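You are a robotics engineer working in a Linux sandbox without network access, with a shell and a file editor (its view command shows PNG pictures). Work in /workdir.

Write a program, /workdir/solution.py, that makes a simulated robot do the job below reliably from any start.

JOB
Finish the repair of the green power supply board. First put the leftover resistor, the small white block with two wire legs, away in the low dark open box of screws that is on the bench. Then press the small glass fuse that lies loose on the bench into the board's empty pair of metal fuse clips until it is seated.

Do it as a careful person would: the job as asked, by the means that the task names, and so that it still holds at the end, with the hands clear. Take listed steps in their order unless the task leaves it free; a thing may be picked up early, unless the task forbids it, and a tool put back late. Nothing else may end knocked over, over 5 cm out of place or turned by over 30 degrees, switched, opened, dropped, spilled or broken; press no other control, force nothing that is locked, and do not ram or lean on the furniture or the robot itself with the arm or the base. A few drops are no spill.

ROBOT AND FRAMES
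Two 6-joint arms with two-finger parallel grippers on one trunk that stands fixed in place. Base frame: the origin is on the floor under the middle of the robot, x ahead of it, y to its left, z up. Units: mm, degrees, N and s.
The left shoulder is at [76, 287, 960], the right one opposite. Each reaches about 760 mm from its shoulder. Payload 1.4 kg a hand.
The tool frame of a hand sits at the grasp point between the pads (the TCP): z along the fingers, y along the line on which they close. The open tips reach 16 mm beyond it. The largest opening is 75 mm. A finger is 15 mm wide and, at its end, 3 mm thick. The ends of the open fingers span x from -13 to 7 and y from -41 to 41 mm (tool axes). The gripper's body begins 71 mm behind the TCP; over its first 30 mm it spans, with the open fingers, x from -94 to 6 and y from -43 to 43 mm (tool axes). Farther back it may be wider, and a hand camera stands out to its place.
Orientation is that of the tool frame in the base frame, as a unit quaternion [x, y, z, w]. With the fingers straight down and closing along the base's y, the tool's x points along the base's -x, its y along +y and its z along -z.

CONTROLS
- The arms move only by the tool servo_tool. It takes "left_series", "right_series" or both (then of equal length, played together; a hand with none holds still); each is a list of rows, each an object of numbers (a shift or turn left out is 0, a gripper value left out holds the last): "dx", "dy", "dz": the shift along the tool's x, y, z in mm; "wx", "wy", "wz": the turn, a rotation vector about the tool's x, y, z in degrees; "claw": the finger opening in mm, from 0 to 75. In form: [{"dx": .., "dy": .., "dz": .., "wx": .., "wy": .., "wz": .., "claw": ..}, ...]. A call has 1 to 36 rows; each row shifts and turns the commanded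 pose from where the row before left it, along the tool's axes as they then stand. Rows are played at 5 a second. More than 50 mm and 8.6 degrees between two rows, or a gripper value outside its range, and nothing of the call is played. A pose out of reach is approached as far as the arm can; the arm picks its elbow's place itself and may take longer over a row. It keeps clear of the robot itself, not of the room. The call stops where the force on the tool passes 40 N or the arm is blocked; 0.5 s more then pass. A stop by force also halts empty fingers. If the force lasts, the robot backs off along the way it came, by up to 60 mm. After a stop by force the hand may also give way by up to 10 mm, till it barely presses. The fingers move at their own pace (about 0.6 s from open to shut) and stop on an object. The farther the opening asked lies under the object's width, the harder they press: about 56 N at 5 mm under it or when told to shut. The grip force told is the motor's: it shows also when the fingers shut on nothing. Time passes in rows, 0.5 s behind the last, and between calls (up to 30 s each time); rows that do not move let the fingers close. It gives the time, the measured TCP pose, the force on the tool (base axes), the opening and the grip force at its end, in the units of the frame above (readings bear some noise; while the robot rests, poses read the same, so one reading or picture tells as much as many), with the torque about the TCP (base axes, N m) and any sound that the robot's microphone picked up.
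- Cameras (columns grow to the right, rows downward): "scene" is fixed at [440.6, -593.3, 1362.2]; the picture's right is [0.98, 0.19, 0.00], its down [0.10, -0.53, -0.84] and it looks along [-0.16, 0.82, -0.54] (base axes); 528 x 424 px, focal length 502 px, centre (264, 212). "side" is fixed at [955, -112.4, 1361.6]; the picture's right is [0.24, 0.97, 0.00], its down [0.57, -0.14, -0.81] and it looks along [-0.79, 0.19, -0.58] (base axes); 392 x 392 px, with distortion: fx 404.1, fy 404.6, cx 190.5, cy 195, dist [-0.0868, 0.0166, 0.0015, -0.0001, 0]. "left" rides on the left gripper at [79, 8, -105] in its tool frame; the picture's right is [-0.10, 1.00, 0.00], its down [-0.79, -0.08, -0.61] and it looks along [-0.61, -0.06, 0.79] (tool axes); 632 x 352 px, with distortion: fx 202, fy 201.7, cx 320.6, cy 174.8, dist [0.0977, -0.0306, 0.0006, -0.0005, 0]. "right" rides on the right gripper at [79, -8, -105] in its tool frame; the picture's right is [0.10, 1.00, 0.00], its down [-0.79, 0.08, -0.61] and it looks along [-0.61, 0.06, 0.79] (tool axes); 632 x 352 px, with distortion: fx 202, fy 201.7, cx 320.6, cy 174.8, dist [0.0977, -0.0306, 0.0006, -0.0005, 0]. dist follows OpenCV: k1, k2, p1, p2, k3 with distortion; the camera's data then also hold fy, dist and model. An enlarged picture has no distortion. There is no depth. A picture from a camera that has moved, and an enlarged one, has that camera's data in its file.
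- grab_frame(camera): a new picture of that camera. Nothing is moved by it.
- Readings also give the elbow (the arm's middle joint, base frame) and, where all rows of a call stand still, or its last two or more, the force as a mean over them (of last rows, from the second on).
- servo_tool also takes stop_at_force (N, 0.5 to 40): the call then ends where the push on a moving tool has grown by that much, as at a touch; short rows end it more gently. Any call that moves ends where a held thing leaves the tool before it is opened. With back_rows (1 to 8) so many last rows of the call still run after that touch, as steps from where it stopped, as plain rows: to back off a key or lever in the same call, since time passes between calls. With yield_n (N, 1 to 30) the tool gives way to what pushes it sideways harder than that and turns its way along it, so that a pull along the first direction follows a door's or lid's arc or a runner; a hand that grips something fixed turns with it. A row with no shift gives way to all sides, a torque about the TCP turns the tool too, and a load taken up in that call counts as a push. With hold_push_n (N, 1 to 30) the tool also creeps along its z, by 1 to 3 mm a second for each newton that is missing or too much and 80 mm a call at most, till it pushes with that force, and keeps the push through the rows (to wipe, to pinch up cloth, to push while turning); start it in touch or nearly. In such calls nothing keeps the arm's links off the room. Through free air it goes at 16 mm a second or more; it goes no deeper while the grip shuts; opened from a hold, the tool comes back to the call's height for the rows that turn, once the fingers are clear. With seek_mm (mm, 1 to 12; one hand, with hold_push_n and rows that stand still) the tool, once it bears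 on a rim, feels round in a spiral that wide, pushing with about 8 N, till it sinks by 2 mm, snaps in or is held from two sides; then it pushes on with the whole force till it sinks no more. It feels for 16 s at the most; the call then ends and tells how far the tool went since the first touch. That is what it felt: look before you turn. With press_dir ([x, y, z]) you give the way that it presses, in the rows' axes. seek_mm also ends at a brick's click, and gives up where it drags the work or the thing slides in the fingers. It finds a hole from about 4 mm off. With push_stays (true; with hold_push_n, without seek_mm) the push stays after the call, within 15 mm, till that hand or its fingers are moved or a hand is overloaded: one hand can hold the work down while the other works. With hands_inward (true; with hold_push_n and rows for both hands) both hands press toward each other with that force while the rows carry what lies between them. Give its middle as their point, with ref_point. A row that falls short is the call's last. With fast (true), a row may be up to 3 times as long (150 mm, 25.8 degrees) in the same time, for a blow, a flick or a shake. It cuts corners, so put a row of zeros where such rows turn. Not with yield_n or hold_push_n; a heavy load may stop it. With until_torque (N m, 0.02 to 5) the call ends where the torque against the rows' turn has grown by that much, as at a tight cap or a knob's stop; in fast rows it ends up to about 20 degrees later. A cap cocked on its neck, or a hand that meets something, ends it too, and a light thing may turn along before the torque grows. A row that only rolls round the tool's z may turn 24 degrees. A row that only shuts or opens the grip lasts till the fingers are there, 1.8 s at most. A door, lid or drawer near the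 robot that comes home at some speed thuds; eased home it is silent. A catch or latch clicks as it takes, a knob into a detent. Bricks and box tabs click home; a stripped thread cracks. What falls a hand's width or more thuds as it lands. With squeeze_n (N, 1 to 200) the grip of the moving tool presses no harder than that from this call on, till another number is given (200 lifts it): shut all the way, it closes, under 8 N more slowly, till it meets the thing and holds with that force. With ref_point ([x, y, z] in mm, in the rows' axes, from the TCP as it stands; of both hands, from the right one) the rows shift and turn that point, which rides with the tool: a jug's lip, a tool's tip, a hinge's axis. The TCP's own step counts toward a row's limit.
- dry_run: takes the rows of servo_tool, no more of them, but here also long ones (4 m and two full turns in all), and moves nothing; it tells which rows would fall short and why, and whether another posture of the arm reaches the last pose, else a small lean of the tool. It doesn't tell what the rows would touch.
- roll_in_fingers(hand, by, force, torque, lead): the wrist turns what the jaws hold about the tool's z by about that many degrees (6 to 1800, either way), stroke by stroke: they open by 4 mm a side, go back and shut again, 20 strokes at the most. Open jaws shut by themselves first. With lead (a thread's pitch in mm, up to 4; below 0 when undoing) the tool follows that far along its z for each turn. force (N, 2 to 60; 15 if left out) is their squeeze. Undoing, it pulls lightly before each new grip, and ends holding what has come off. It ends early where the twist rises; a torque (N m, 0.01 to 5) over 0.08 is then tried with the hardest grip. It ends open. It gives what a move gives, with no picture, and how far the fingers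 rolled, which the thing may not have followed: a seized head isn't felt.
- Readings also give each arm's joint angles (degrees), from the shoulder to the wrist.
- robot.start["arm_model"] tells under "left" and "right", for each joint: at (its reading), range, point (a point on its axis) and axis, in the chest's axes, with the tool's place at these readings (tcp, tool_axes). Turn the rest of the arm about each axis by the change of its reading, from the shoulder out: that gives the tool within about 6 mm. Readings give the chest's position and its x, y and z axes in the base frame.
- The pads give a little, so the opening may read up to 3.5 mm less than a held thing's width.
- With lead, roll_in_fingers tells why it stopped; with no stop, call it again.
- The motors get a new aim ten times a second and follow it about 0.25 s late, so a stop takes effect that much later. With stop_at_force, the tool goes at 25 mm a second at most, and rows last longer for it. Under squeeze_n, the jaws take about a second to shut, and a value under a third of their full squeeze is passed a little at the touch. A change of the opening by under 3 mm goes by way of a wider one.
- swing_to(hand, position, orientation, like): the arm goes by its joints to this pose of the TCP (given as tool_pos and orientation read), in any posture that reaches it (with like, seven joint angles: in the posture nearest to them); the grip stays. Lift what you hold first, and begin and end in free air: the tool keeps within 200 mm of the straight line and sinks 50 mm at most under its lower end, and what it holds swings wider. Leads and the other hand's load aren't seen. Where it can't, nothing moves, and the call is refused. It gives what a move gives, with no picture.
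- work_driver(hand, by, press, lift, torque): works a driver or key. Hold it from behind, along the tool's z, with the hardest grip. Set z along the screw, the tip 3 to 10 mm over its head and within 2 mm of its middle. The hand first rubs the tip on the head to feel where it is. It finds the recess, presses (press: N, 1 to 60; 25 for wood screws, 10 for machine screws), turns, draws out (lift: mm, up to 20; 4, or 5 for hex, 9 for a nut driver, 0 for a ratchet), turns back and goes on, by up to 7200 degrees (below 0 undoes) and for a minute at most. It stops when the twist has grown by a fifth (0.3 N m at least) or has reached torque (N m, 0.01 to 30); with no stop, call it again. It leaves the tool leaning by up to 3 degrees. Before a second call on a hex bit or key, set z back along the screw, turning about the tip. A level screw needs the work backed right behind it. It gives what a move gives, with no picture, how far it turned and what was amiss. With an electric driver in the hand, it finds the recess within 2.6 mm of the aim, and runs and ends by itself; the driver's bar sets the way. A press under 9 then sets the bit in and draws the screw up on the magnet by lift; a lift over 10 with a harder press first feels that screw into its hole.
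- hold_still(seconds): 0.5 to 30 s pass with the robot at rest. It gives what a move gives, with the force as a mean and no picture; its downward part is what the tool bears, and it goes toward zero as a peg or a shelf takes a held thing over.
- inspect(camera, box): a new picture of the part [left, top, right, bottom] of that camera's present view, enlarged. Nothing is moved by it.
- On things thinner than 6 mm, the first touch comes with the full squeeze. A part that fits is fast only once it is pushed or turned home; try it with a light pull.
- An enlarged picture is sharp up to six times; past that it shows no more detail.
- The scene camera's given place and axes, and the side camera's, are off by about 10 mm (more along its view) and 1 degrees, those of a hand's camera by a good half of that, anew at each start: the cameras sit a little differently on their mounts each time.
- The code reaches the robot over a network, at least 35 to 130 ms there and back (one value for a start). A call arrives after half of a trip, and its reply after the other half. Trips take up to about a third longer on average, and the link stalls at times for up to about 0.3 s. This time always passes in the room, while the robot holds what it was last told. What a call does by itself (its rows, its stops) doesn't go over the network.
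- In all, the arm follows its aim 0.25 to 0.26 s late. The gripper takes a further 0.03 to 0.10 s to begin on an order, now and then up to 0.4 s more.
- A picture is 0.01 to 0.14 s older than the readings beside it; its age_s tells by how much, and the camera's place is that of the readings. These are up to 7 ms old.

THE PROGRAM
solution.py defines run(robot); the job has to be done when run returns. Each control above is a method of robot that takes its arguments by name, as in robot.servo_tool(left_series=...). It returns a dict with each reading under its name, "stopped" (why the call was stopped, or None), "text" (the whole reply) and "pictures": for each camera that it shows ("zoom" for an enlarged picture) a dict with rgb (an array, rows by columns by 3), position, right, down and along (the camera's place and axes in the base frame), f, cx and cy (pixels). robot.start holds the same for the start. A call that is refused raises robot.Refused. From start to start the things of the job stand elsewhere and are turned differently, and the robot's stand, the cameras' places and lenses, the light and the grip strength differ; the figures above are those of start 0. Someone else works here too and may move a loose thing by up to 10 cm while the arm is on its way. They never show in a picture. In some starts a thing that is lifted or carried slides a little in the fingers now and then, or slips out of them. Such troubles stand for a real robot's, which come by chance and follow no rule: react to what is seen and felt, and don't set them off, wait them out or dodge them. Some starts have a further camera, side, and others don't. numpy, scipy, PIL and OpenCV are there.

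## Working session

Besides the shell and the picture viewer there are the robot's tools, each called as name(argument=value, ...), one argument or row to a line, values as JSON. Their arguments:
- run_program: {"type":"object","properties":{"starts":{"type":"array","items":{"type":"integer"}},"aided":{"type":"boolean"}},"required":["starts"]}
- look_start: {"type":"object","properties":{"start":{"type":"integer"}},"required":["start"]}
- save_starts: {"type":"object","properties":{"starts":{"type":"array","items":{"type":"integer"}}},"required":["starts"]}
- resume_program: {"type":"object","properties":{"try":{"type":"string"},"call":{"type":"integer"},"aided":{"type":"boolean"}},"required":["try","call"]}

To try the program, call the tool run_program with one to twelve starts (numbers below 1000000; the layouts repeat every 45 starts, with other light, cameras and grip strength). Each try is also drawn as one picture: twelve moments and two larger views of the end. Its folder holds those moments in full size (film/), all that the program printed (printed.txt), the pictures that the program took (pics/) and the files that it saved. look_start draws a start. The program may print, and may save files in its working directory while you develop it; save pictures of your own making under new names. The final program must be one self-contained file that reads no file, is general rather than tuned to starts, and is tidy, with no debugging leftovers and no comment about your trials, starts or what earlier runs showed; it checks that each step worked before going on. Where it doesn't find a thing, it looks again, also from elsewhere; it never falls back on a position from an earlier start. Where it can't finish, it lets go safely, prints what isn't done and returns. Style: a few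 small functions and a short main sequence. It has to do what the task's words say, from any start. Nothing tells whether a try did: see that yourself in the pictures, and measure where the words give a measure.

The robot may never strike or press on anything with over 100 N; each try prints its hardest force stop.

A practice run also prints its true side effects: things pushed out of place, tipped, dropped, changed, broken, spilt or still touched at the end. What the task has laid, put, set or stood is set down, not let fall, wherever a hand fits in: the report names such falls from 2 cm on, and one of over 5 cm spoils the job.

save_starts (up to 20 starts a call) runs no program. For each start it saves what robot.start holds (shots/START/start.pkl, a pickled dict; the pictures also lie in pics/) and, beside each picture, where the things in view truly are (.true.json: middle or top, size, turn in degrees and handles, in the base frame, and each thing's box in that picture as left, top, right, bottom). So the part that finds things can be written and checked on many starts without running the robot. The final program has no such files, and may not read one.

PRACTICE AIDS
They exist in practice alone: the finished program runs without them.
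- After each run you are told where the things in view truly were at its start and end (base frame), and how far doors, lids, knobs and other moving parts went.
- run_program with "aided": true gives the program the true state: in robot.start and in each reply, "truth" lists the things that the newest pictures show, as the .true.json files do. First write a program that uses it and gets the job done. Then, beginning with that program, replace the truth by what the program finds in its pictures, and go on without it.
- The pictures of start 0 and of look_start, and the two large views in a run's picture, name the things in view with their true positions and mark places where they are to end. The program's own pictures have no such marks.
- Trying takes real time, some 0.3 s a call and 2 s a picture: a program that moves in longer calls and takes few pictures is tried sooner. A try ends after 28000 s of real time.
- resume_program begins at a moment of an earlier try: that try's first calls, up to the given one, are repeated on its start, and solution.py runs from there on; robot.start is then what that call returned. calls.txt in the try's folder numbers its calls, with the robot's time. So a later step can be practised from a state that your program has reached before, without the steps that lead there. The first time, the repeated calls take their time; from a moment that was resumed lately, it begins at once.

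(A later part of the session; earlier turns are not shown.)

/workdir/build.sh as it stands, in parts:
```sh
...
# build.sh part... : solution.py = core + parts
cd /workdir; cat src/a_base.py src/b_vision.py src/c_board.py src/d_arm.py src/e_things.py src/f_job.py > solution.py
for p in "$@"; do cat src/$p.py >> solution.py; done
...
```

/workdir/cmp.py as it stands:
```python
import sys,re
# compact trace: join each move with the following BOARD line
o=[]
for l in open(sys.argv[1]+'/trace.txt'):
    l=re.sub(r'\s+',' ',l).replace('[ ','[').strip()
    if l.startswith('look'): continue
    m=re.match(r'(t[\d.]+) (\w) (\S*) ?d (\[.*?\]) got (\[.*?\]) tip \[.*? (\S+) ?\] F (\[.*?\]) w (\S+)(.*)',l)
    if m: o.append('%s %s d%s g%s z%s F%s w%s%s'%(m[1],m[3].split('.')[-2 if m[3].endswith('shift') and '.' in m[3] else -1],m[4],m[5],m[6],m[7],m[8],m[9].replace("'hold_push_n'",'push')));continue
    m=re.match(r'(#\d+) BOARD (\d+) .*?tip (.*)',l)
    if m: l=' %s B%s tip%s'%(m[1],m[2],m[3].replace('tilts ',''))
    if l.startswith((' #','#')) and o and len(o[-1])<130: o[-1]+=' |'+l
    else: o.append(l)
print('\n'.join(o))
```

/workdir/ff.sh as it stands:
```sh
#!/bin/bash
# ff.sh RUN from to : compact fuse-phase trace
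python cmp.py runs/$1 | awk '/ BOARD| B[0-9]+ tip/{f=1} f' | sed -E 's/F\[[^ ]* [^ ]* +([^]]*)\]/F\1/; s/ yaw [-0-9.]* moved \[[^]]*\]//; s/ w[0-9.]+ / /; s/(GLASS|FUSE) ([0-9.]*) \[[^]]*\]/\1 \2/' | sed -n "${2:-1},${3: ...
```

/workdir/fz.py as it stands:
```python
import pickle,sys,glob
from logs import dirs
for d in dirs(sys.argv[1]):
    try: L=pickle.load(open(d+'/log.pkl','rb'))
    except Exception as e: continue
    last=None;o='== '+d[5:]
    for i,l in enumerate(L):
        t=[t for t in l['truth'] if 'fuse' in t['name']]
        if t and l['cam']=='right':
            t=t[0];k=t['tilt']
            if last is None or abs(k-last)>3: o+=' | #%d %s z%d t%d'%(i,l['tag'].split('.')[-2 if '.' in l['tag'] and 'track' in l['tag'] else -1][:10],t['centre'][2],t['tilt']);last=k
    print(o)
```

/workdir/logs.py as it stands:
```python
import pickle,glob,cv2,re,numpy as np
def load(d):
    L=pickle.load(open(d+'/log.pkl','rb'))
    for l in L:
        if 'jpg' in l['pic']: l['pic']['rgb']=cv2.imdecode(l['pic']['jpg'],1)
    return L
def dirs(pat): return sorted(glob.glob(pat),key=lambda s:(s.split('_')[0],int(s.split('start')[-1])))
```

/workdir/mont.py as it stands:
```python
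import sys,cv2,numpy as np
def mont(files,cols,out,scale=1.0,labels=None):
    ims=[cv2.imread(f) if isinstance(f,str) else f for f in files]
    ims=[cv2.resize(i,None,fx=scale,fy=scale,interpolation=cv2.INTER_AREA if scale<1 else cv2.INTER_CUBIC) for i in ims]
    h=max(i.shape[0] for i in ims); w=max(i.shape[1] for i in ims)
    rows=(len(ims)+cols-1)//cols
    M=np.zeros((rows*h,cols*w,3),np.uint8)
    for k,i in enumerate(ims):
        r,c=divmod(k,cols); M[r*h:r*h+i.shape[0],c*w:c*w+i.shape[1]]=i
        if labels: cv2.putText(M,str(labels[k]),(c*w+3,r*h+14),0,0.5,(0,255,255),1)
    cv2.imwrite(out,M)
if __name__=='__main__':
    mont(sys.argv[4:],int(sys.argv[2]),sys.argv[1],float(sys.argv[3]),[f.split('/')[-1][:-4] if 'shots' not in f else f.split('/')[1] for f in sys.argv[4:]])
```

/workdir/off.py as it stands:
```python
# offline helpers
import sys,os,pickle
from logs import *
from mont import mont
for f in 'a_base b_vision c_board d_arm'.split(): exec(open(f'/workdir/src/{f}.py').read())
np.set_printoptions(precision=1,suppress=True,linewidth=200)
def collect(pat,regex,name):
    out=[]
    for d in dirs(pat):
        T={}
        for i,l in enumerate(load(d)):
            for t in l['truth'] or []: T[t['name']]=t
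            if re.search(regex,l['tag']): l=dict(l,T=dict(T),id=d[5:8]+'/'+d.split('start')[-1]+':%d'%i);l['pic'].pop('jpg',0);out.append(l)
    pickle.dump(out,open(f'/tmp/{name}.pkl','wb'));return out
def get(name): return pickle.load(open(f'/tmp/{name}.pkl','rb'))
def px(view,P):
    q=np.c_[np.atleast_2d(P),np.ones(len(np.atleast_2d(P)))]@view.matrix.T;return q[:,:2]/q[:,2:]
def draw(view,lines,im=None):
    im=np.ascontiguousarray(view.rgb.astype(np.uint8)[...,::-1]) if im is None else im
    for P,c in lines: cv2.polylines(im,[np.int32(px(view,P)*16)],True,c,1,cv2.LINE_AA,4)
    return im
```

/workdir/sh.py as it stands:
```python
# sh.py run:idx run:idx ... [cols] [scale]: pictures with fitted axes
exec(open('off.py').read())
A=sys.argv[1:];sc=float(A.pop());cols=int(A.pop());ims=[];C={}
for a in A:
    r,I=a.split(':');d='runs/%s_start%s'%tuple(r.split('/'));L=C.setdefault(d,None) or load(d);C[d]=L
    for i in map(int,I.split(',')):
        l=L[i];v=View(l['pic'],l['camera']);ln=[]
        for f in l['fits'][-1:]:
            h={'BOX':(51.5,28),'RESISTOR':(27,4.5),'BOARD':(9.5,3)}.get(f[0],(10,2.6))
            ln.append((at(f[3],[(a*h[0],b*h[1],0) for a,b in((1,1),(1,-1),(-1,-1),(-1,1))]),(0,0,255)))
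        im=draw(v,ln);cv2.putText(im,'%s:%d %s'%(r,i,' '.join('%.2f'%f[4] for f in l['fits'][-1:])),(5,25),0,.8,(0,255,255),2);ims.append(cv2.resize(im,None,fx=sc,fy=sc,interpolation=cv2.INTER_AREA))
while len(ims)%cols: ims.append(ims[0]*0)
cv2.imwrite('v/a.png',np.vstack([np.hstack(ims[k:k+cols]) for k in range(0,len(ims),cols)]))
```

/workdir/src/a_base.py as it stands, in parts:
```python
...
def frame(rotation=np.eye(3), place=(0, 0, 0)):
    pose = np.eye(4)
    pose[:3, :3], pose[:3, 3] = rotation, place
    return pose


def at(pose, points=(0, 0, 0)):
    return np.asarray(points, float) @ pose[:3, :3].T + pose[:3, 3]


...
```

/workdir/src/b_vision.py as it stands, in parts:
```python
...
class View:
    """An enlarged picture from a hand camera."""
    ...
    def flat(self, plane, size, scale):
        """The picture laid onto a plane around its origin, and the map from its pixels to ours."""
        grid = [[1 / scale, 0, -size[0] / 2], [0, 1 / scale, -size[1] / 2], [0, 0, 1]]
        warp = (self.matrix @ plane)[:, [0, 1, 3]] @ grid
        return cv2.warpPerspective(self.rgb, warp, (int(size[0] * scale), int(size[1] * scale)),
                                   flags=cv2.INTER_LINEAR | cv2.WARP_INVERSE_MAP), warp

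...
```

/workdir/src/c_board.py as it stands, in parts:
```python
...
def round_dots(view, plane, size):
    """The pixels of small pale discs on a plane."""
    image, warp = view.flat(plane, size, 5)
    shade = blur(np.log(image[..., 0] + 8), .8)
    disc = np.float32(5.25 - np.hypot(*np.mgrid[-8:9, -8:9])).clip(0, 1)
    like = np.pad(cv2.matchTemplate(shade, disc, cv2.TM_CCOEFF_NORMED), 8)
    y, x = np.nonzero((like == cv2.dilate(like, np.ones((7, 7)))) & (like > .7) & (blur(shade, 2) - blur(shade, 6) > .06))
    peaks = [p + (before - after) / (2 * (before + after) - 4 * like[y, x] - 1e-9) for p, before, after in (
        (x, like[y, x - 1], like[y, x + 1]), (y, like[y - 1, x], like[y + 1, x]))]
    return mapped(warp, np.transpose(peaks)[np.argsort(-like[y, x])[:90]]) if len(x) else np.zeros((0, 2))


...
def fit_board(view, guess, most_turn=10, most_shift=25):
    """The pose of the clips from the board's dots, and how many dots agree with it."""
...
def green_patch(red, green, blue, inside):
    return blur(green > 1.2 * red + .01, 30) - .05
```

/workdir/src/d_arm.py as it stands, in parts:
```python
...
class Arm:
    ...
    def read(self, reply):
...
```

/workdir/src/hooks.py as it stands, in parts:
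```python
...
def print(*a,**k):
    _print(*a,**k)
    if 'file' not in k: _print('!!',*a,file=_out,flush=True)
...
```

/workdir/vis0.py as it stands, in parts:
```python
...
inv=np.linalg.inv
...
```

run_program(
  starts=[1,4,25,34,23,28,2,3],
  aided=true,
)

```text
start 1: the program ran to its end; ended at 194 s after 307 calls; force stops 0; side effects: none; picture: runs/035_start1/film.png
truly, at the start (base frame, mm): power resistor middle [424.0, 61.0, 784.0], turned 142.0 degrees; box of wood screws middle [579.0, 188.0, 806.0], turned -82.0 degrees; power supply board middle [587.0, -22.0, 813.0], turned 55.0 degrees; glass fuse middle [490.0, -180.0, 783.0], turned -90.0 degrees; fan rotor middle [582.0, -18.0, 797.0], turned to -0.0 degrees (shut 0.0, open 360.0)
truly, at the end (base frame, mm): power resistor middle [582.0, 182.0, 787.0], turned 96.0 degrees; box of wood screws middle [579.0, 188.0, 806.0], turned -82.0 degrees; power supply board middle [593.0, -21.0, 813.0], turned 59.0 degrees; glass fuse middle [642.0, -25.0, 819.0], turned -118.0 degrees; fan rotor middle [588.0, -17.0, 797.0], turned to -0.0 degrees (shut 0.0, open 360.0); board wire middle [686.0, 25.0, 790.0]; board wire middle [681.0, 32.0, 790.0]; air gun hose middle [777.0, -106.0, 811.0]; air heat knob middle [866.0, 36.0, 848.0], turned to 0.0 degrees (shut 0.0, open 270.0); air flow knob middle [884.0, -11.0, 848.0], turned to 135.0 degrees (shut 0.0, open 270.0); iron cord middle [802.0, -211.0, 788.0]; air switch middle [886.0, 11.0, 809.0], turned to -12.0 degrees (shut -12.0, open 12.0); iron heat knob middle [901.0, -58.0, 848.0], turned to 0.0 degrees (shut 0.0, open 270.0); iron switch middle [900.0, -26.0, 809.0], turned to -12.0 degrees (shut -12.0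, open 12.0); test probe middle [941.0, 133.0, 787.0], turned 11.0 degrees; hot air gun middle [1000.0, -87.0, 896.0], turned 21.0 degrees
truly, parts that move: fan rotor turns from 0 (shut) to 360 (open) degrees: -0 at the start, -0 to -0 on the way, -0 at the end; left bench drawer slides from 0 (shut) to 300 (open) mm: 0 at the start, 0 to 0 on the way, 0 at the end; air heat knob turns from 0 (shut) to 270 (open) degrees: 0 at the start, 0 to 0 on the way, 0 at the end; air flow knob turns from 0 (shut) to 270 (open) degrees: 135 at the start, 135 to 135 on the way, 135 at the end; iron heat knob turns from 0 (shut) to 270 (open) degrees: 0 at the start, 0 to 0 on the way, 0 at the end; air switch turns from -12 (shut) to 12 (open) degrees: -12 at the start, -12 to -12 on the way, -12 at the end; iron switch turns from -12 (shut) to 12 (open) degrees: -12 at the start, -12 to -12 on the way, -12 at the end; right bench drawer slides from 0 (shut) to 300 (open) mm: 0 at the start, 0 to 0 on the way, 0 at the end
put_away_resistor: the box is not where it was
seat_fuse: the fuse did not snap in
Not done: the fuse did not snap in

start 4: the program ran to its end; ended at 170 s after 239 calls; force stops 0; side effects: none; picture: runs/035_start4/film.png
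truly, at the start (base frame, mm): power resistor middle [327.0, 90.0, 784.0], turned -28.0 degrees; box of wood screws middle [446.0, 220.0, 806.0], turned 145.0 degrees; power supply board middle [469.0, -74.0, 813.0], turned -23.0 degrees; glass fuse middle [390.0, -230.0, 783.0], turned -90.0 degrees; fan rotor middle [471.0, -68.0, 797.0], turned to -0.0 degrees (shut 0.0, open 360.0); board wire middle [530.0, -162.0, 792.0]; board wire middle [537.0, -156.0, 792.0]; left bench drawer middle [481.0, 285.0, 666.0], slid to 0.0 (shut 0.0, open 300.0); air gun hose middle [677.0, -156.0, 811.0]
truly, at the end (base frame, mm): power resistor middle [452.0, 218.0, 787.0], turned -34.0 degrees; box of wood screws middle [446.0, 220.0, 806.0], turned 145.0 degrees; power supply board middle [469.0, -73.0, 813.0], turned -23.0 degrees; glass fuse middle [465.0, -119.0, 819.0], turned 158.0 degrees; right bench drawer middle [481.0, -425.0, 666.0], slid to 0.0 (shut 0.0, open 300.0); board wire middle [530.0, -162.0, 792.0]; board wire middle [537.0, -156.0, 792.0]; left bench drawer middle [481.0, 285.0, 666.0], slid to 0.0 (shut 0.0, open 300.0); fan rotor middle [471.0, -68.0, 797.0], turned to -0.1 degrees (shut 0.0, open 360.0)
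truly, parts that move: fan rotor turns from 0 (shut) to 360 (open) degrees: -0 at the start, -0.1 to -0 on the way, -0.1 at the end; left bench drawer slides from 0 (shut) to 300 (open) mm: 0 at the start, 0 to 0 on the way, 0 at the end; right bench drawer slides from 0 (shut) to 300 (open) mm: 0 at the start, 0 to 0 on the way, 0 at the end; range dial turns from 0 (shut) to 324 (open) degrees: 252 at the start, 252 to 252 on the way, 252 at the end; air heat knob turns from 0 (shut) to 270 (open) degrees: 0 at the start, 0 to 0 on the way, 0 at the end; air flow knob turns from 0 (shut) to 270 (open) degrees: 135 at the start, 135 to 135 on the way, 135 at the end; air switch turns from -12 (shut) to 12 (open) degrees: -12 at the start, -12 to -12 on the way, -12 at the end; alcohol spray bottle trigger turns from 0 (shut) to 20 (open) degrees: -0 at the start, -0 to -0 on the way, -0 at the end
Done.

start 25: the program ran to its end; ended at 161 s after 227 calls; force stops 0; side effects: none; picture: runs/035_start25/film.png
truly, at the start (base frame, mm): power resistor middle [389.0, -21.0, 784.0], turned -53.0 degrees; box of wood screws middle [492.0, 240.0, 806.0], turned 57.0 degrees; power supply board middle [556.0, -58.0, 813.0], turned 92.0 degrees; fan rotor middle [550.0, -58.0, 797.0], turned to 0.0 degrees (shut 0.0, open 360.0); board wire middle [603.0, 38.0, 792.0]; board wire middle [611.0, 34.0, 792.0]
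truly, at the end (base frame, mm): power resistor middle [496.0, 242.0, 787.0], turned 58.0 degrees; box of wood screws middle [492.0, 240.0, 806.0], turned 57.0 degrees; power supply board middle [556.0, -58.0, 813.0], turned 92.0 degrees; right bench drawer middle [531.0, -425.0, 666.0], slid to 0.0 (shut 0.0, open 300.0)
truly, parts that move: fan rotor turns from 0 (shut) to 360 (open) degrees: 0 at the start, 0 to 0 on the way, 0 at the end; right bench drawer slides from 0 (shut) to 300 (open) mm: 0 at the start, 0 to 0 on the way, 0 at the end; left bench drawer slides from 0 (shut) to 300 (open) mm: 0 at the start, 0 to 0 on the way, 0 at the end; air heat knob turns from 0 (shut) to 270 (open) degrees: 0 at the start, 0 to 0 on the way, 0 at the end; alcohol spray bottle trigger turns from 0 (shut) to 20 (open) degrees: -0 at the start, -0 to -0 on the way, -0 at the end
seat_fuse: the board is not where it was
Done.

start 34: the program ran to its end; ended at 161 s after 227 calls; force stops 0; side effects: none; picture: runs/035_start34/film.png
truly, at the start (base frame, mm): power resistor middle [455.0, 166.0, 784.0], turned -60.0 degrees; box of wood screws middle [507.0, 322.0, 806.0], turned -167.0 degrees; power supply board middle [518.0, 6.0, 813.0], turned 107.0 degrees; fan rotor middle [512.0, 4.0, 797.0], turned to -0.0 degrees (shut 0.0, open 360.0); board wire middle [536.0, 111.0, 792.0]; board wire middle [546.0, 110.0, 792.0]
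truly, at the end (base frame, mm): power resistor middle [510.0, 323.0, 787.0], turned 14.0 degrees; box of wood screws middle [507.0, 322.0, 806.0], turned -167.0 degrees; power supply board middle [518.0, 6.0, 813.0], turned 107.0 degrees
truly, parts that move: fan rotor turns from 0 (shut) to 360 (open) degrees: -0 at the start, -0 to -0 on the way, -0 at the end; left bench drawer slides from 0 (shut) to 300 (open) mm: 0 at the start, 0 to 0 on the way, 0 at the end; air heat knob turns from 0 (shut) to 270 (open) degrees: 0 at the start, 0 to 0 on the way, 0 at the end; air flow knob turns from 0 (shut) to 270 (open) degrees: 135 at the start, 135 to 135 on the way, 135 at the end; air switch turns from -12 (shut) to 12 (open) degrees: -12 at the start, -12 to -12 on the way, -12 at the end; right bench drawer slides from 0 (shut) to 300 (open) mm: 0 at the start, 0 to 0 on the way, 0 at the end; alcohol spray bottle trigger turns from 0 (shut) to 20 (open) degrees: -0 at the start, -0 to -0 on the way, -0 at the end
Done.

start 23: the program ran to its end; ended at 151 s after 220 calls; force stops 0; side effects: none; picture: runs/035_start23/film.png
truly, at the start (base frame, mm): power resistor middle [361.0, 164.0, 784.0], turned -49.0 degrees; box of wood screws middle [510.0, 147.0, 806.0], turned -7.0 degrees; power supply board middle [516.0, 0.0, 813.0], turned 80.0 degrees; fan rotor middle [510.0, 1.0, 797.0], turned to 0.0 degrees (shut 0.0, open 360.0); board wire middle [580.0, 85.0, 792.0]; board wire middle [588.0, 79.0, 792.0]
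truly, at the end (base frame, mm): power resistor middle [516.0, 146.0, 787.0], turned -6.0 degrees; box of wood screws middle [510.0, 147.0, 806.0], turned -7.0 degrees; power supply board middle [516.0, 0.0, 813.0], turned 80.0 degrees; right bench drawer middle [531.0, -375.0, 666.0], slid to 0.0 (shut 0.0, open 300.0)
truly, parts that move: fan rotor turns from 0 (shut) to 360 (open) degrees: 0 at the start, 0 to 0 on the way, -0 at the end; right bench drawer slides from 0 (shut) to 300 (open) mm: 0 at the start, 0 to 0 on the way, 0 at the end; left bench drawer slides from 0 (shut) to 300 (open) mm: 0 at the start, 0 to 0 on the way, 0 at the end; air heat knob turns from 0 (shut) to 270 (open) degrees: 0 at the start, 0 to 0 on the way, 0 at the end; air flow knob turns from 0 (shut) to 270 (open) degrees: 135 at the start, 135 to 135 on the way, 135 at the end; alcohol spray bottle trigger turns from 0 (shut) to 20 (open) degrees: -0 at the start, -0 to -0 on the way, -0 at the end
Done.

start 28: the program ran to its end; ended at 150 s after 224 calls; force stops 0; side effects: none; picture: runs/035_start28/film.png
truly, at the start (base frame, mm): power resistor middle [441.0, 76.0, 784.0], turned -73.0 degrees; box of wood screws middle [471.0, 197.0, 806.0], turned -95.0 degrees; power supply board middle [584.0, -54.0, 813.0], turned -9.0 degrees; glass fuse middle [490.0, -230.0, 783.0], turned -90.0 degrees; fan rotor middle [585.0, -48.0, 797.0], turned to -0.0 degrees (shut 0.0, open 360.0)
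truly, at the end (base frame, mm): power resistor middle [470.0, 195.0, 787.0], turned -97.0 degrees; box of wood screws middle [471.0, 197.0, 806.0], turned -95.0 degrees; power supply board middle [584.0, -54.0, 813.0], turned -9.0 degrees
truly, parts that move: fan rotor turns from 0 (shut) to 360 (open) degrees: -0 at the start, -0 to -0 on the way, 0 at the end; left bench drawer slides from 0 (shut) to 300 (open) mm: 0 at the start, 0 to 0 on the way, 0 at the end; air heat knob turns from 0 (shut) to 270 (open) degrees: 0 at the start, 0 to 0 on the way, 0 at the end; right bench drawer slides from 0 (shut) to 300 (open) mm: 0 at the start, 0 to 0 on the way, 0 at the end; alcohol spray bottle trigger turns from 0 (shut) to 20 (open) degrees: -0 at the start, -0 to -0 on the way, -0 at the end
Done.

start 2: the program ran to its end; ended at 175 s after 222 calls; force stops 0; side effects: none; picture: runs/035_start2/film.png
truly, at the start (base frame, mm): power resistor middle [306.0, 55.0, 784.0], turned 178.0 degrees; box of wood screws middle [408.0, 285.0, 806.0], turned 94.0 degrees; power supply board middle [485.0, 24.0, 813.0], turned 32.0 degrees; glass fuse middle [390.0, -130.0, 783.0], turned -90.0 degrees; fan rotor middle [482.0, 29.0, 797.0], turned to -0.0 degrees (shut 0.0, open 360.0); board wire middle [590.0, 34.0, 790.0]; board wire middle [593.0, 25.0, 790.0]
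truly, at the end (base frame, mm): power resistor middle [409.0, 284.0, 787.0], turned 94.0 degrees; box of wood screws middle [408.0, 285.0, 806.0], turned 94.0 degrees; power supply board middle [485.0, 24.0, 813.0], turned 32.0 degrees; left bench drawer middle [481.0, 385.0, 666.0], slid to 0.0 (shut 0.0, open 300.0); right bench drawer middle [481.0, -325.0, 666.0], slid to 0.0 (shut 0.0, open 300.0)
truly, parts that move: fan rotor turns from 0 (shut) to 360 (open) degrees: -0 at the start, -0 to -0 on the way, -0 at the end; right bench drawer slides from 0 (shut) to 300 (open) mm: 0 at the start, 0 to 0 on the way, 0 at the end; left bench drawer slides from 0 (shut) to 300 (open) mm: 0 at the start, 0 to 0 on the way, 0 at the end; air heat knob turns from 0 (shut) to 270 (open) degrees: 0 at the start, 0 to 0 on the way, 0 at the end; air flow knob turns from 0 (shut) to 270 (open) degrees: 135 at the start, 135 to 135 on the way, 135 at the end; iron heat knob turns from 0 (shut) to 270 (open) degrees: 0 at the start, 0 to 0 on the way, 0 at the end; iron switch turns from -12 (shut) to 12 (open) degrees: -12 at the start, -12 to -12 on the way, -12 at the end; air switch turns from -12 (shut) to 12 (open) degrees: -12 at the start, -12 to -12 on the way, -12 at the end
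Done.

start 3: the program ran to its end; ended at 174 s after 236 calls; force stops 0; side effects: none; picture: runs/035_start3/film.png
truly, at the start (base frame, mm): power resistor middle [394.0, 272.0, 784.0], turned 31.0 degrees; box of wood screws middle [539.0, 266.0, 806.0], turned 171.0 degrees; power supply board middle [440.0, 13.0, 813.0], turned 146.0 degrees; glass fuse middle [440.0, -130.0, 783.0], turned -90.0 degrees; right bench drawer middle [531.0, -325.0, 666.0], slid to 0.0 (shut 0.0, open 300.0); board wire middle [388.0, 106.0, 792.0]; board wire middle [396.0, 111.0, 792.0]; fan rotor middle [436.0, 8.0, 797.0], turned to -0.0 degrees (shut 0.0, open 360.0); mobile phone middle [740.0, -425.0, 784.0], turned -165.0 degrees; iron cord middle [752.0, -161.0, 788.0]; air gun hose middle [727.0, -56.0, 811.0]
truly, at the end (base frame, mm): power resistor middle [551.0, 264.0, 787.0], turned -9.0 degrees; box of wood screws middle [539.0, 266.0, 806.0], turned 171.0 degrees; power supply board middle [440.0, 13.0, 813.0], turned 146.0 degrees; board wire middle [396.0, 111.0, 792.0]; board wire middle [388.0, 106.0, 792.0]; glass fuse middle [452.0, 57.0, 819.0], turned 147.0 degrees; left bench drawer middle [531.0, 385.0, 666.0], slid to 0.0 (shut 0.0, open 300.0)
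truly, parts that move: right bench drawer slides from 0 (shut) to 300 (open) mm: 0 at the start, 0 to 0 on the way, 0 at the end; fan rotor turns from 0 (shut) to 360 (open) degrees: -0 at the start, -0 to -0 on the way, 0 at the end; left bench drawer slides from 0 (shut) to 300 (open) mm: 0 at the start, 0 to 0 on the way, 0 at the end; air heat knob turns from 0 (shut) to 270 (open) degrees: 0 at the start, 0 to 0 on the way, 0 at the end; air switch turns from -12 (shut) to 12 (open) degrees: -12 at the start, -12 to -12 on the way, -12 at the end; air flow knob turns from 0 (shut) to 270 (open) degrees: 135 at the start, 135 to 135 on the way, 135 at the end; iron switch turns from -12 (shut) to 12 (open) degrees: -12 at the start, -12 to -12 on the way, -12 at the end; iron heat knob turns from 0 (shut) to 270 (open) degrees: 0 at the start, 0 to 0 on the way, 0 at the end
seat_fuse: the board is not to be seen
Done.
```

```bash
cd /workdir && python fz.py 'runs/035_*'; python inhand.py 'runs/035_*'; ./ff.sh 035_start1 | awk '/BOARD|B[0-9]+ tip/{c++} c>8' | cut -c1-150 | head -90
```

```text
== 035_start1 | #57 calibrate_ z783 t0 | #98 approach z917 t16 | #115 press_home z819 t0 | #120 press_home z819 t5 | #121 press_home z819 t0 | #134 press_home z819 t46
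== 035_start2 | #42 calibrate_ z783 t0 | #72 approach z910 t6 | #90 press_home z819 t0
== 035_start3 | #46 calibrate_ z783 t0 | #84 approach z913 t10 | #85 approach z864 t6 | #99 press_home z819 t0
== 035_start4 | #42 calibrate_ z783 t0
== 035_start23 | #48 search_r z783 t0 | #77 approach z914 t9 | #78 approach z861 t5 | #94 press_home z819 t0
== 035_start25 | #46 search_r z783 t0 | #76 approach z908 t14 | #78 search_r z973 t21 | #80 approach z907 t16 | #81 approach z865 t12 | #96 press_home z819 t0
== 035_start28 | #49 calibrate_ z783 t0 | #84 approach z910 t5 | #91 lower z838 t1
== 035_start34 | #53 search_r z783 t0 | #84 approach z896 t15 | #99 press_home z819 t0
035_start1 n 12 true-pick [-0.1  0.4  0.2] sd [0.3 0.3 0.4] | seen [1.4 0.2 0. ] ray [-1.6 -0.1] tilts [ -5.8 -40.8  -0.4] ahead [-0.8 -2.4] (819.0, 0)
035_start2 n 15 true-pick [ 0.2 -0.2  0.1] sd [0.3 0.2 0.3] | seen [1.  0.1 0. ] ray [-1.5 -0.1] tilts [ -0.7 -23.    0.1] ahead [-2.5 -2.2] (819.0, 0)
035_start3 n 11 true-pick [ 0.7 -0.2 -0.3] sd [0.3 0.3 0.2] | seen [0.  0.2 0. ] ray [-1.5 -0.1] tilts [  1.5 -24.4  -0.1] ahead [-1.2 -2.7] (819.0, 0)
035_start4 n 15 true-pick [1.  0.1 0.1] sd [0.3 0.3 0.3] | seen [2.2 0.1 0. ] ray [-1.5 -0.1] tilts [ -0.6 -23.3   0.1] ahead [-1.7 -3.1] (819.0, 0)
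035_start23 n 14 true-pick [-0.3 -0.1  0.5] sd [0.3 0.2 0.2] | seen [1.8 0.3 0. ] ray [-1.7 -0.1] tilts [ -5.8 -33.    0. ] ahead [-1.8 -2.5] (819.0, 0)
035_start25 n 13 true-pick [ 0.4 -0.5  0.7] sd [0.4 0.6 0.6] | seen [ 2.8 -0.5  0. ] ray [-1.7 -0.2] tilts [-11.7 -34.    0.4] ahead [-2.  -2.5] (819.0, 0)
035_start28 n 11 true-pick [-0.6 -0.3 -0.8] sd [0.4 0.2 0.4] | seen [-0.3  0.1  0. ] ray [-1.5 -0.1] tilts [ -0.1 -25.3  -0.5] ahead [-2.5 -2.5] (819.0, 0)
035_start34 n 11 true-pick [-0.6  0.3  0.3] sd [0.3 0.3 0.3] | seen [1.  0.3 0. ] ray [-1.9 -0.2] tilts [-14.6 -29.5   0.2] ahead [-2.1 -2.4] (819.0, 0)
t158.2 lower d[1.9 -0.6 -4. ] g[1.1 -0.5 0.3] z833.3 F-0.5 | #106 B17 tip[-0.6 1.9 21.6] [-5.3 -40.2 -0.3] fuse [-0.3 2.4 24.8] [1. 12.6]
t159.1 lower d[1.2 -0.8 -4.3] g[1.3 -1. -0. ] z833.7 F-0.3 | #107 B17 tip[0.4 1.2 22.2] [-5.5 -40.5 -0.3] fuse [0.7 1.7 25.4] [1. 12.9]
t159.9 lower d[0.5 -1. -4.5] g[2.7 0.1 1.1] z835.3 F1.7 | #108 B15 tip[3.2 -0.9 23.9] [-6. -41.2 -0.4] fuse [3.4 -0.4 27.2] [1.1 13.5]
t160.8 lower d[-1.5 -1.5 -4.9] g[-2.9 -2. -11.6] z824.2 F0.1 | #109 B12 tip[0.6 0.8 12.5] [-5.7 -40.7 -0.3] fuse [0.9 1.3 15.8] [1. 13.1]
t161.7 lower d[0.3 -0.9 -3. ] g[0.9 -2.2 -0.8] z823.9 F0.1 | #110 B12 tip[0.2 -1. 12.3] [-5.8 -40.8 -0.4] fuse [0.4 -0.6 15.5] [1. 13.2]
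t162.6 lower d[-0.4 -0. -3. ] g[-1.4 -1.2 -5.9] z818.5 F0.3 | #111 B10 tip[-1.8 -0.4 6.6] [-5.8 -40.4 -0.3] fuse [-1.5 0.1 9.8] [1. 12.8]
t163.4 lower d[0.6 0.7 -3. ] g[0.2 -0. -0.2] z818.3 F0.8 | #112 B10 tip[-1. -0.5 6.5] [-5.8 -40.6 -0.4] fuse [-0.7 -0. 9.7] [0.9 13. ]
t164.3 lower d[0.2 0.3 -3. ] g[0.1 -0.5 -0.7] z817.7 F0.6 | #113 B9 tip[-0.7 -0.6 6.3] [-5.8 -40.7 -0.4] fuse [-0.4 -0.1 9.5] [1. 13.1]
t165.2 lower d[0.1 0.2 -3. ] g[-0. -0.5 -2.9] z815. F1.3 | #114 B9 tip[-0.6 -0.6 3.6] [-5.8 -40.6 -0.4] fuse [-0.3 -0.2 6.8] [1. 13.]
t167.1 grip d[0. 0. 0.] g[0.6 -0.2 -0.1] z815.4 F0.5 w15.2
t167.8 lift d[4.1 1.9 14. ] g[5.8 2.6 13.8] z829.2 F-0.8 w15.2
t168.6 lift d[0. 0. 14.2] g[-1.8 -1.1 6.5] z835.7 F-1.7 w15.2
t169.4 lift d[0. 0. 8.] g[0.2 0.4 9.4] z845.1 F-1.6 w15.2
t171.5 grip d[0. 0. 0.] g[-0.4 -1.2 1.1] z846.2 F0.3 | #116 B20 tip[3.9 -3.9 34.6] [-5.8 -40.7 -0.1]
t172.4 lower d[-3.9 -1.2 -5.4] g[-5.4 -2.7 -16.1] z830.6 F-0.1 | #117 B14 tip[-1.3 -0.6 17.9] [-5.1 -39.8 -0. ]
t173.3 lower d[-0.3 0.1 -3. ] g[-0.4 0.4 -3. ] z827.8 F-1.2 | #118 B12 tip[-0.8 -0.9 15.5] [-5.2 -39.9 -0. ]
t174.2 lower d[-0.7 -0. -3. ] g[-1.4 -0.8 -3.1] z824.6 F-0.3 | #119 B10 tip[-1.9 -0.2 12.1] [-5.1 -39.8 -0. ]
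t175.3 press_home d[0. 0.2 -16. ] g[3.9 1.3 -5. ] z820. F1.5 | #120 B11 tip[2.5 -3.2 7.7] [-6.1 -41.1 -0.2]
t176.2 lift d[4.1 1.9 14. ] g[4.4 1. 18.8] z839. F0.2 w0.0
t176.9 lift d[0. 0. 11.1] g[-0.4 -0.1 10.3] z849.2 F-0.6 | #121 B17 tip[6.3 -5.6 38.2] [-6.3 -41.3 -0.3] | #123 B19 tip[6.3 -5.6 38.2] [-6.2 -41.3 -0.
t178.0 lower d[-5.5 -1.6 -6.3] g[-10.2 -4.9 -28.1] z821.5 F-1.5 | #124 B13 tip[-3.5 0.7 8.5] [-4.7 -39.2 -0.1]
t178.8 lift d[4.1 1.9 14. ] g[6.3 2.7 27.8] z849.8 F-0.8 | #125 B19 tip[3.1 -3.6 38.1] [-6. -40.8 -0.2] | #127 B20 tip[3.2 -3.7 37.9] [-5.9 -40.8 -0.2
t179.9 lower d[-3.5 -0.9 -6.2] g[-7. -3. -17.4] z832.5 F-0.3 | #128 B16 tip[-3. 0.4 19.8] [-5. -39.6 -0. ]
t180.8 lower d[0.7 0.5 -3. ] g[0.5 -1. -0.6] z832.1 F-1.7 | #129 B16 tip[-2.5 0.2 20. ] [-5.1 -39.7 -0. ]
t181.7 lower d[0.4 0.4 -3. ] g[1.4 0.3 0.6] z833.1 F-0.7 | #130 B15 tip[-0.7 -1. 21.1] [-5.4 -40.1 -0.1]
t182.7 lower d[-0.8 -0. -3. ] g[-1. -0.5 -5. ] z828.6 F-1.2 | #131 B12 tip[-1.4 -0.6 16.8] [-5.4 -40.1 -0.1]
t183.6 lower d[-0.3 0.1 -3. ] g[0.7 -0.5 -1.1] z827.9 F0.8 | #132 B12 tip[-0.4 -1.1 15.6] [-5.4 -40.3 -0. ]
t184.4 lower d[-0.9 -0.1 -3. ] g[-1.8 -0.9 -5.7] z822.4 F0.3 | #133 B12 tip[-1.6 -0.1 10.2] [-5.4 -40.1 -0.2]
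t185.3 press_home d[-0. 0.1 -22. ] g[6.2 1.7 -6.3] z816.4 F3.2 | #134 B10 tip[2.9 -4. 5.5] [-7.6 -41.8 -1.7]
t186.2 lift d[4.1 1.9 14. ] g[0.2 -0.7 10. ] z826.9 F-1.6 w0.0
t187.0 lift d[0. 0. 20.1] g[-0.7 0.1 16.4] z843.3 F-1.6 | #135 B16 tip[2.5 -3.5 32. ] [-6.7 -40.9 -1.4] | #137 B16 tip[2.5 -3.6 32.1] [-6.8 -40.9 -1.5
t188.0 lower d[-3.2 -0.6 -4.8] g[-4.3 -2.3 -15.1] z828.8 F-0.1 | #138 B13 tip[-1.5 -0.8 16.2] [-6. -39.9 -1.3]
t188.9 lower d[-0.4 0.3 -3. ] g[-0.2 -0.9 -2.6] z826.4 F1.  | #139 B11 tip[-1.3 -0.9 14.4] [-6.1 -40. -1.4]
t189.8 lower d[-0.5 0.2 -3. ] g[-0. -0.8 -1.3] z825.3 F-0.2 | #140 B11 tip[-1. -1. 13.] [-6.2 -40.1 -1.4]
t190.7 lower d[-0.7 0.1 -3. ] g[-1.9 -0.6 -6.5] z819.1 F0.5 | #141 B11 tip[-2. 0.6 6.7] [-5.9 -39.9 -1.3]
t191.7 press_home d[0.5 0. -28. ] g[6.5 2.7 -2.6] z816.9 F4.3 | #142 B9 tip[-0.1 -0.1 5.8] [-10.1 -41.7 -5.6]
t192.6 lift d[4.1 1.9 14. ] g[1.1 -0. 0.9] z817.9 F0.6 w0.0
t193.6 lift d[0. 0. 29.2] g[0.1 -0.4 27.9] z845.8 F-0.6 | #143 B17 tip[0.6 -0.3 34.3] [-9.2 -40.8 -5.4]
!! seat_fuse: the fuse did not snap in
!! Not done: the fuse did not snap in
```

```bash
cd /workdir && for s in 1 25 3; do echo == $s; python cmp.py runs/035_start$s | grep -B7 -m1 '!!' | cut -c1-200; done
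```

```text
== 1
t50.5 go d[-0.1 -0.1 44.3] g[2.3 -1. 43.6] z899.3 F[-0.1 0.8 -1.9] w8.5
t52.4 go d[152.7 125.2 8.7] g[151.1 125.2 20.1] z919.3 F[-2.5 0.9 1.1] w8.5 |#34 BOX 0.60 [560.7 189.1 811.3] yaw 102.4 moved [-16.3 -2. -16.6] tool [42.7 -30.3 116.6]
t53.7 go d[-14.3 -3.8 -74.4] g[-11.8 -5.2 -69.5] z851.4 F[3.8 -0.7 1.8] w8.5 |#35 BOX 0.50 [571.6 190.6 830.6] yaw 105.9 moved [10.9 1.5 19.3] tool [11.1 7.6 36.6]
#36 BOX 0.69 [578.1 190.1 827.6] yaw 102.1 moved [6.4 -0.5 -3. ] tool [10.2 13.8 39.9]
t54.8 lower d[8.5 1.3 -7.1] g[5.7 -0.2 -13.1] z838.1 F[9.3 -1.9 0.1] w8.5 |#37 BOX 0.60 [573.9 194.2 823.8] yaw 101.9 moved [-4.2 4.1 -3.7] tool [13.6 4. 29.8]
t55.7 lower d[1.8 3.7 -5. ] g[0. 1.9 -5.3] z833.6 F[0.4 -0.3 0.6] w8.5 |#38 BOX 0.61 [580.6 194.8 830.8] yaw 102.6 moved [6.7 0.6 7. ] tool [7. 10.1 18.9]
t56.5 lower d[5.7 2.4 -3. ] g[0.7 3.3 -8.5] z825.1 F[-2.3 -0.6 1.2] w8.5 |#39 BOX 0.36 [571.9 201.6 829.7] yaw 103.0 moved [-8.7 6.8 -1.1] tool [8.8 1.7 9.4]
!! put_away_resistor: the box is not where it was
== 25
t120.9 lift d[0. 0. 20.7] g[-2.8 -0.6 12.2] z797.5 F[0.6 0.4 -3.5] w4.1
t121.6 lift d[0. 0. 8.5] g[1.1 0.4 9.8] z807.3 F[1.2 0. -2.4] w4.1
t122.4 lift d[4.4 0.7 14. ] g[4.4 0.5 13. ] z820.3 F[-0.5 -1.1 -2.9] w4.1
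t123.3 lift d[0. 0. 34.7] g[0.4 -0.5 34.9] z855.2 F[-0.4 0.3 -3. ] w4.1
t124.3 go d[-0.1 0. 44.8] g[-0.3 -0.1 46.4] z901.6 F[3.7 -0.6 0.2] w4.1
t126.7 go d[152.2 185.3 -2.5] g[153. 185.8 6.1] z908.3 F[0.3 -0.8 -1.3] w4.1 | #76 B7 tip[1. -2.2 90.4] [-11.8 -33.5 2.6] fuse [2.7 -1.5 93.1] [3.5 5.5]
t127.9 go d[-3.2 0.2 -42.8] g[-1.8 -1. -37.7] z870.6 F[5.6 2.6 2.3] w4.1 | #77 B6 tip[-2.5 0.2 52.4] [-9.9 -31.8 0.3] fuse [-0.7 0.7 55. ] [1. 4.3]
!! seat_fuse: the board is not where it was
== 3
#46 FINGER 0.88 [406.5 -427.2 884.7] yaw 179.7 moved [-0. -0. -0.1] tool [4.7 2.4 19. ]
t86.8 go d[-25.8 369.2 82.9] g[-20.5 368.5 80.4] z967.4 F[-7.8 -5.4 -3.6] w55.0
t88.1 go d[60.3 68.8 3.2] g[60.8 66.7 6.3] z972.9 F[-2.7 -2.6 -2.6] w55.0
t89.9 go d[2.4 -136.1 -3.4] g[2.6 -133.8 -10.8] z962.5 F[-1.3 0.6 -1.7] w55.0
t92.1 go d[-72.7 205.8 7.4] g[-73.7 206.9 12. ] z974.4 F[5.2 7.9 3.3] w55.0
t94.6 go d[6.1 -277.7 -3.2] g[4.1 -277. -2.4] z970.8 F[7.1 2.9 3. ] w55.0 | #52 B0 tip[-78.9 -108.6 155.6] [-0.4 -0.1 -0.7]
t96.8 go d[-68. 139.5 -0.6] g[-69.9 136.6 2.1] z972.7 F[-2. -2.7 -1.3] w55.0
!! seat_fuse: the board is not to be seenException ignored on flushing sys.stdout:
BrokenPipeError: [Errno 32] Broken pipe
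```

```bash
cd /workdir && python sh.py 035/3:47,48,49,51,52,53,54,55 035/25:76,77 035/1:35,39 3 0.8
```

```text
(no output)
```

View /workdir/v/a.png

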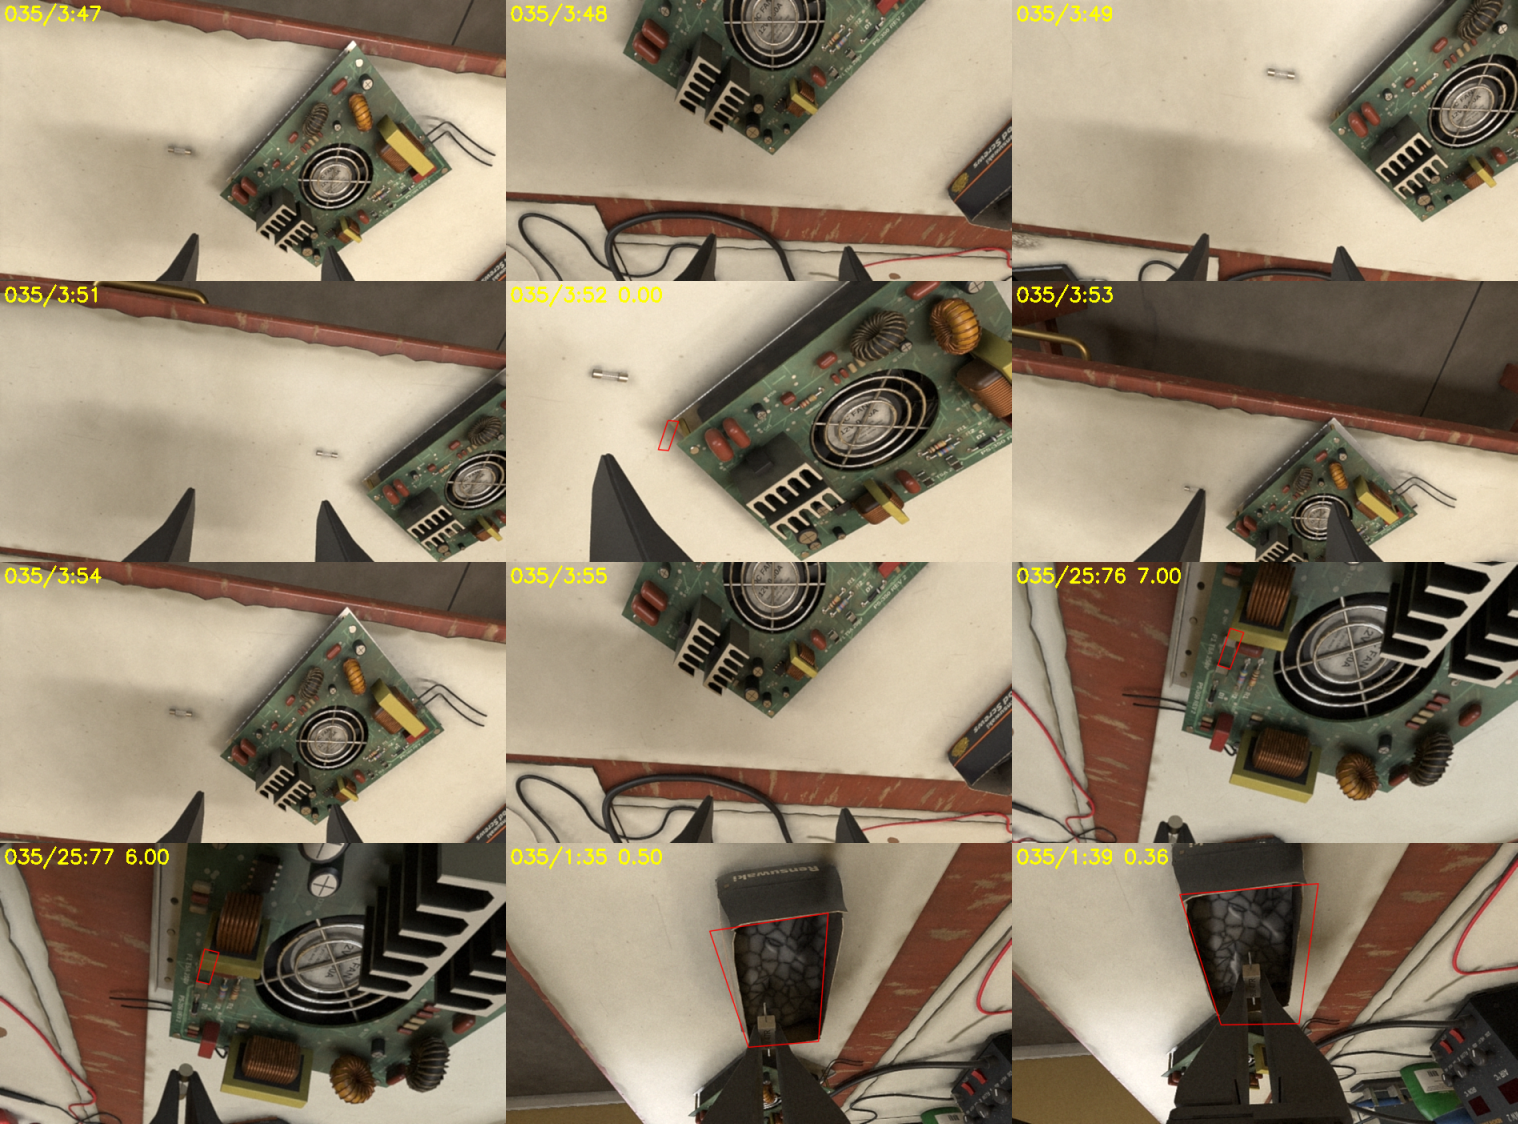

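```bash
cd /workdir && cat > tgreen.py <<'EOF'
exec(open('off.py').read())
rows=[]
for d in dirs('runs/03[25]_*')+dirs('runs/027_*'):
    L=pickle.load(open(d+'/log.pkl','rb'))
    l=[l for l in L if l['cam']=='right' and l['zoom']==2][0];l['pic']['rgb']=cv2.imdecode(l['pic']['jpg'],1)
    B=[t for k in L for t in k['truth'] if 'supply' in t['name']][0]
    v=View(l['pic'],l['camera']);im,_=v.flat(frame(place=(450,0,815)),(400,1000),1)
    inside=cv2.erode(np.uint8(im.sum(2)>0),np.ones((5,5)));white=np.percentile(im[inside>0],90,axis=0);r,g,b=(im/white).transpose(2,0,1)
    x,y=int(B['centre'][0]-250),int(B['centre'][1]+500);m=np.zeros_like(inside);cv2.circle(m,(x,y),70,1,-1);m&=inside
    q=np.log((g+.01)/(r+.01));o=(inside>0)&(cv2.dilate(m,np.ones((90,90)))==0)
    print(d[5:],white.round(),'board',np.percentile(q[m>0],[50,70,90]).round(2).tolist(),'rest',np.percentile(q[o],[50,90,99]).round(2).tolist(),'peak %.2f'%(green_patch(r,g,b,inside)*inside).max())
EOF
python tgreen.py
```

```text
032_start1 [211. 213. 189.] board [-0.0, 0.07, 0.16] rest [-0.01, 0.0, 0.02] peak 0.03
032_start4 [193. 189. 172.] board [-0.01, 0.08, 0.17] rest [-0.0, 0.0, 0.04] peak 0.04
032_start6 [176. 173. 156.] board [-0.0, 0.08, 0.17] rest [-0.01, 0.0, 0.01] peak 0.01
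032_start7 [209. 209. 191.] board [0.0, 0.08, 0.17] rest [-0.01, 0.0, 0.01] peak 0.00
032_start11 [199. 197. 179.] board [0.03, 0.1, 0.16] rest [-0.01, 0.0, 0.01] peak 0.01
032_start12 [228. 229. 210.] board [-0.01, 0.06, 0.16] rest [-0.01, 0.0, 0.03] peak -0.00
032_start25 [203. 196. 176.] board [-0.04, 0.01, 0.12] rest [-0.0, 0.01, 0.03] peak -0.00
032_start34 [244. 231. 204.] board [0.02, 0.08, 0.17] rest [-0.01, 0.01, 0.01] peak 0.01
035_start1 [223. 224. 199.] board [-0.0, 0.06, 0.15] rest [-0.01, 0.0, 0.02] peak 0.03
035_start2 [201. 198. 183.] board [0.0, 0.08, 0.17] rest [-0.01, 0.0, 0.01] peak 0.03
035_start3 [244. 228. 197.] board [0.0, 0.08, 0.16] rest [-0.01, 0.0, 0.01] peak -0.00
035_start4 [202. 198. 180.] board [-0.01, 0.07, 0.17] rest [-0.0, 0.0, 0.04] peak 0.04
035_start23 [230. 223. 202.] board [-0.02, 0.03, 0.13] rest [-0.02, 0.0, 0.09] peak -0.00
035_start25 [212. 204. 183.] board [-0.04, 0.02, 0.12] rest [-0.0, 0.01, 0.03] peak -0.00
035_start28 [214. 207. 183.] board [0.03, 0.12, 0.21] rest [-0.01, 0.0, 0.03] peak 0.01
035_start34 [228. 215. 190.] board [0.01, 0.09, 0.17] rest [-0.01, 0.01, 0.01] peak 0.01
027_start1 [206. 207. 185.] board [0.0, 0.07, 0.16] rest [-0.01, 0.0, 0.02] peak 0.03Traceback (most recent call last):
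  File "/workdir/tgreen.py", line 5, in <module>
    l=[l for l in L if l['cam']=='right' and l['zoom']==2][0];l['pic']['rgb']=cv2.imdecode(l['pic']['jpg'],1)
      ~~~~~~~~~~~~~~~~~~~~~~~~~~~~~~~~~~~~~~~~~~~~~~~~~~~~^^^
IndexError: list index out of range
```

```bash
cd /workdir
cat > tdots.py <<'EOF'
exec(open('off.py').read())
F=[]
for d in dirs('runs/035_*')+['runs/032_start25','runs/032_start12']:
    L=load(d);k=0
    for i,l in enumerate(L):
        for f in l['fits']:
            if f[0]=='BOARD' and f[2][0]==10:
                k+=1
                if k<4 or k%3==0 and k<40: F.append((d[5:],i,View(l['pic'],l['camera']),f))
src=open('src/c_board.py').read()
for name,rep in [('now',()),('.62',('like > .7','like > .62')),('.55',('like > .7','like > .55')),('.62 c.04',('like > .7','like > .62','> .06','> .04'))]:
    s=src
    for a,b in zip(rep[::2],rep[1::2]): s=s.replace(a,b)
    exec(s);R={}
    for d,i,v,f in F:
        p,n=fit_board(v,f[1],*f[2]);R.setdefault(d,[]).append((n,norm(at(inv(f[3])@p))))
    print(name,' '.join('%s:%d/%d/%.1f'%(d.split('start')[1],min(r[0] for r in x),np.median([r[0] for r in x]),max(r[1] for r in x)) for d,x in R.items()))
EOF
python tdots.py; grep -h BOX runs/03[25]_*/trace.txt | awk '{print $3}' | sort -n | awk '{a[NR]=$1} END{print NR,a[1],a[int(NR*.5)]}'; for d in runs/035_*; do echo $d $(grep -A1 -E 'look.*(lower|approach).track_l' $d/trace.txt | grep BOX | awk '{print $3}'); done
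```

```text
now 1:9/13/0.0 2:20/23/0.0 3:17/19/0.0 4:15/21/0.0 23:15/17/0.0 25:6/16/0.0 28:15/21/0.0 34:16/21/0.0 25:6/14/0.0 12:12/16/0.0
.62 1:10/15/0.7 2:21/24/0.1 3:17/21/0.3 4:17/23/0.2 23:16/19/0.1 25:6/18/0.2 28:16/22/0.1 34:16/22/0.1 25:7/16/0.7 12:12/16/0.1
.55 1:10/15/0.7 2:21/24/0.1 3:17/21/0.3 4:17/23/0.2 23:17/20/0.2 25:6/18/2.4 28:16/22/0.1 34:16/22/0.1 25:7/16/0.7 12:14/17/0.1
.62 c.04 1:10/15/0.7 2:21/24/0.1 3:17/21/0.3 4:17/23/0.2 23:16/19/0.1 25:6/18/0.2 28:16/22/0.1 34:16/22/0.1 25:7/16/0.7 12:12/16/0.1
542 0.17 0.43
runs/035_start1 0.60 0.50 0.69 0.60 0.61 0.36 0.64 0.64 0.64 0.59 0.59 0.59 0.56 0.54 0.52 0.56 0.56
runs/035_start2 0.49 0.52 0.51 0.63 0.58 0.55 0.56 0.54 0.53 0.52 0.53 0.52
runs/035_start23 0.62 0.58 0.58 0.54 0.58 0.57 0.56 0.56 0.55 0.54 0.53 0.52
runs/035_start25 0.63 0.55 0.56 0.58 0.61 0.61 0.59 0.55 0.56 0.54 0.54 0.54
runs/035_start28 0.63 0.55 0.53 0.59 0.62 0.60 0.57 0.56 0.56 0.54 0.55 0.55
runs/035_start3 0.62 0.54 0.55 0.62 0.60 0.59 0.63 0.63 0.61 0.62 0.61 0.62 0.59
runs/035_start34 0.51 0.53 0.54 0.60 0.58 0.56 0.56 0.56 0.56 0.58 0.57 0.52
runs/035_start4 0.61 0.58 0.59 0.56 0.63 0.63 0.59 0.55 0.56 0.57 0.54 0.54
```

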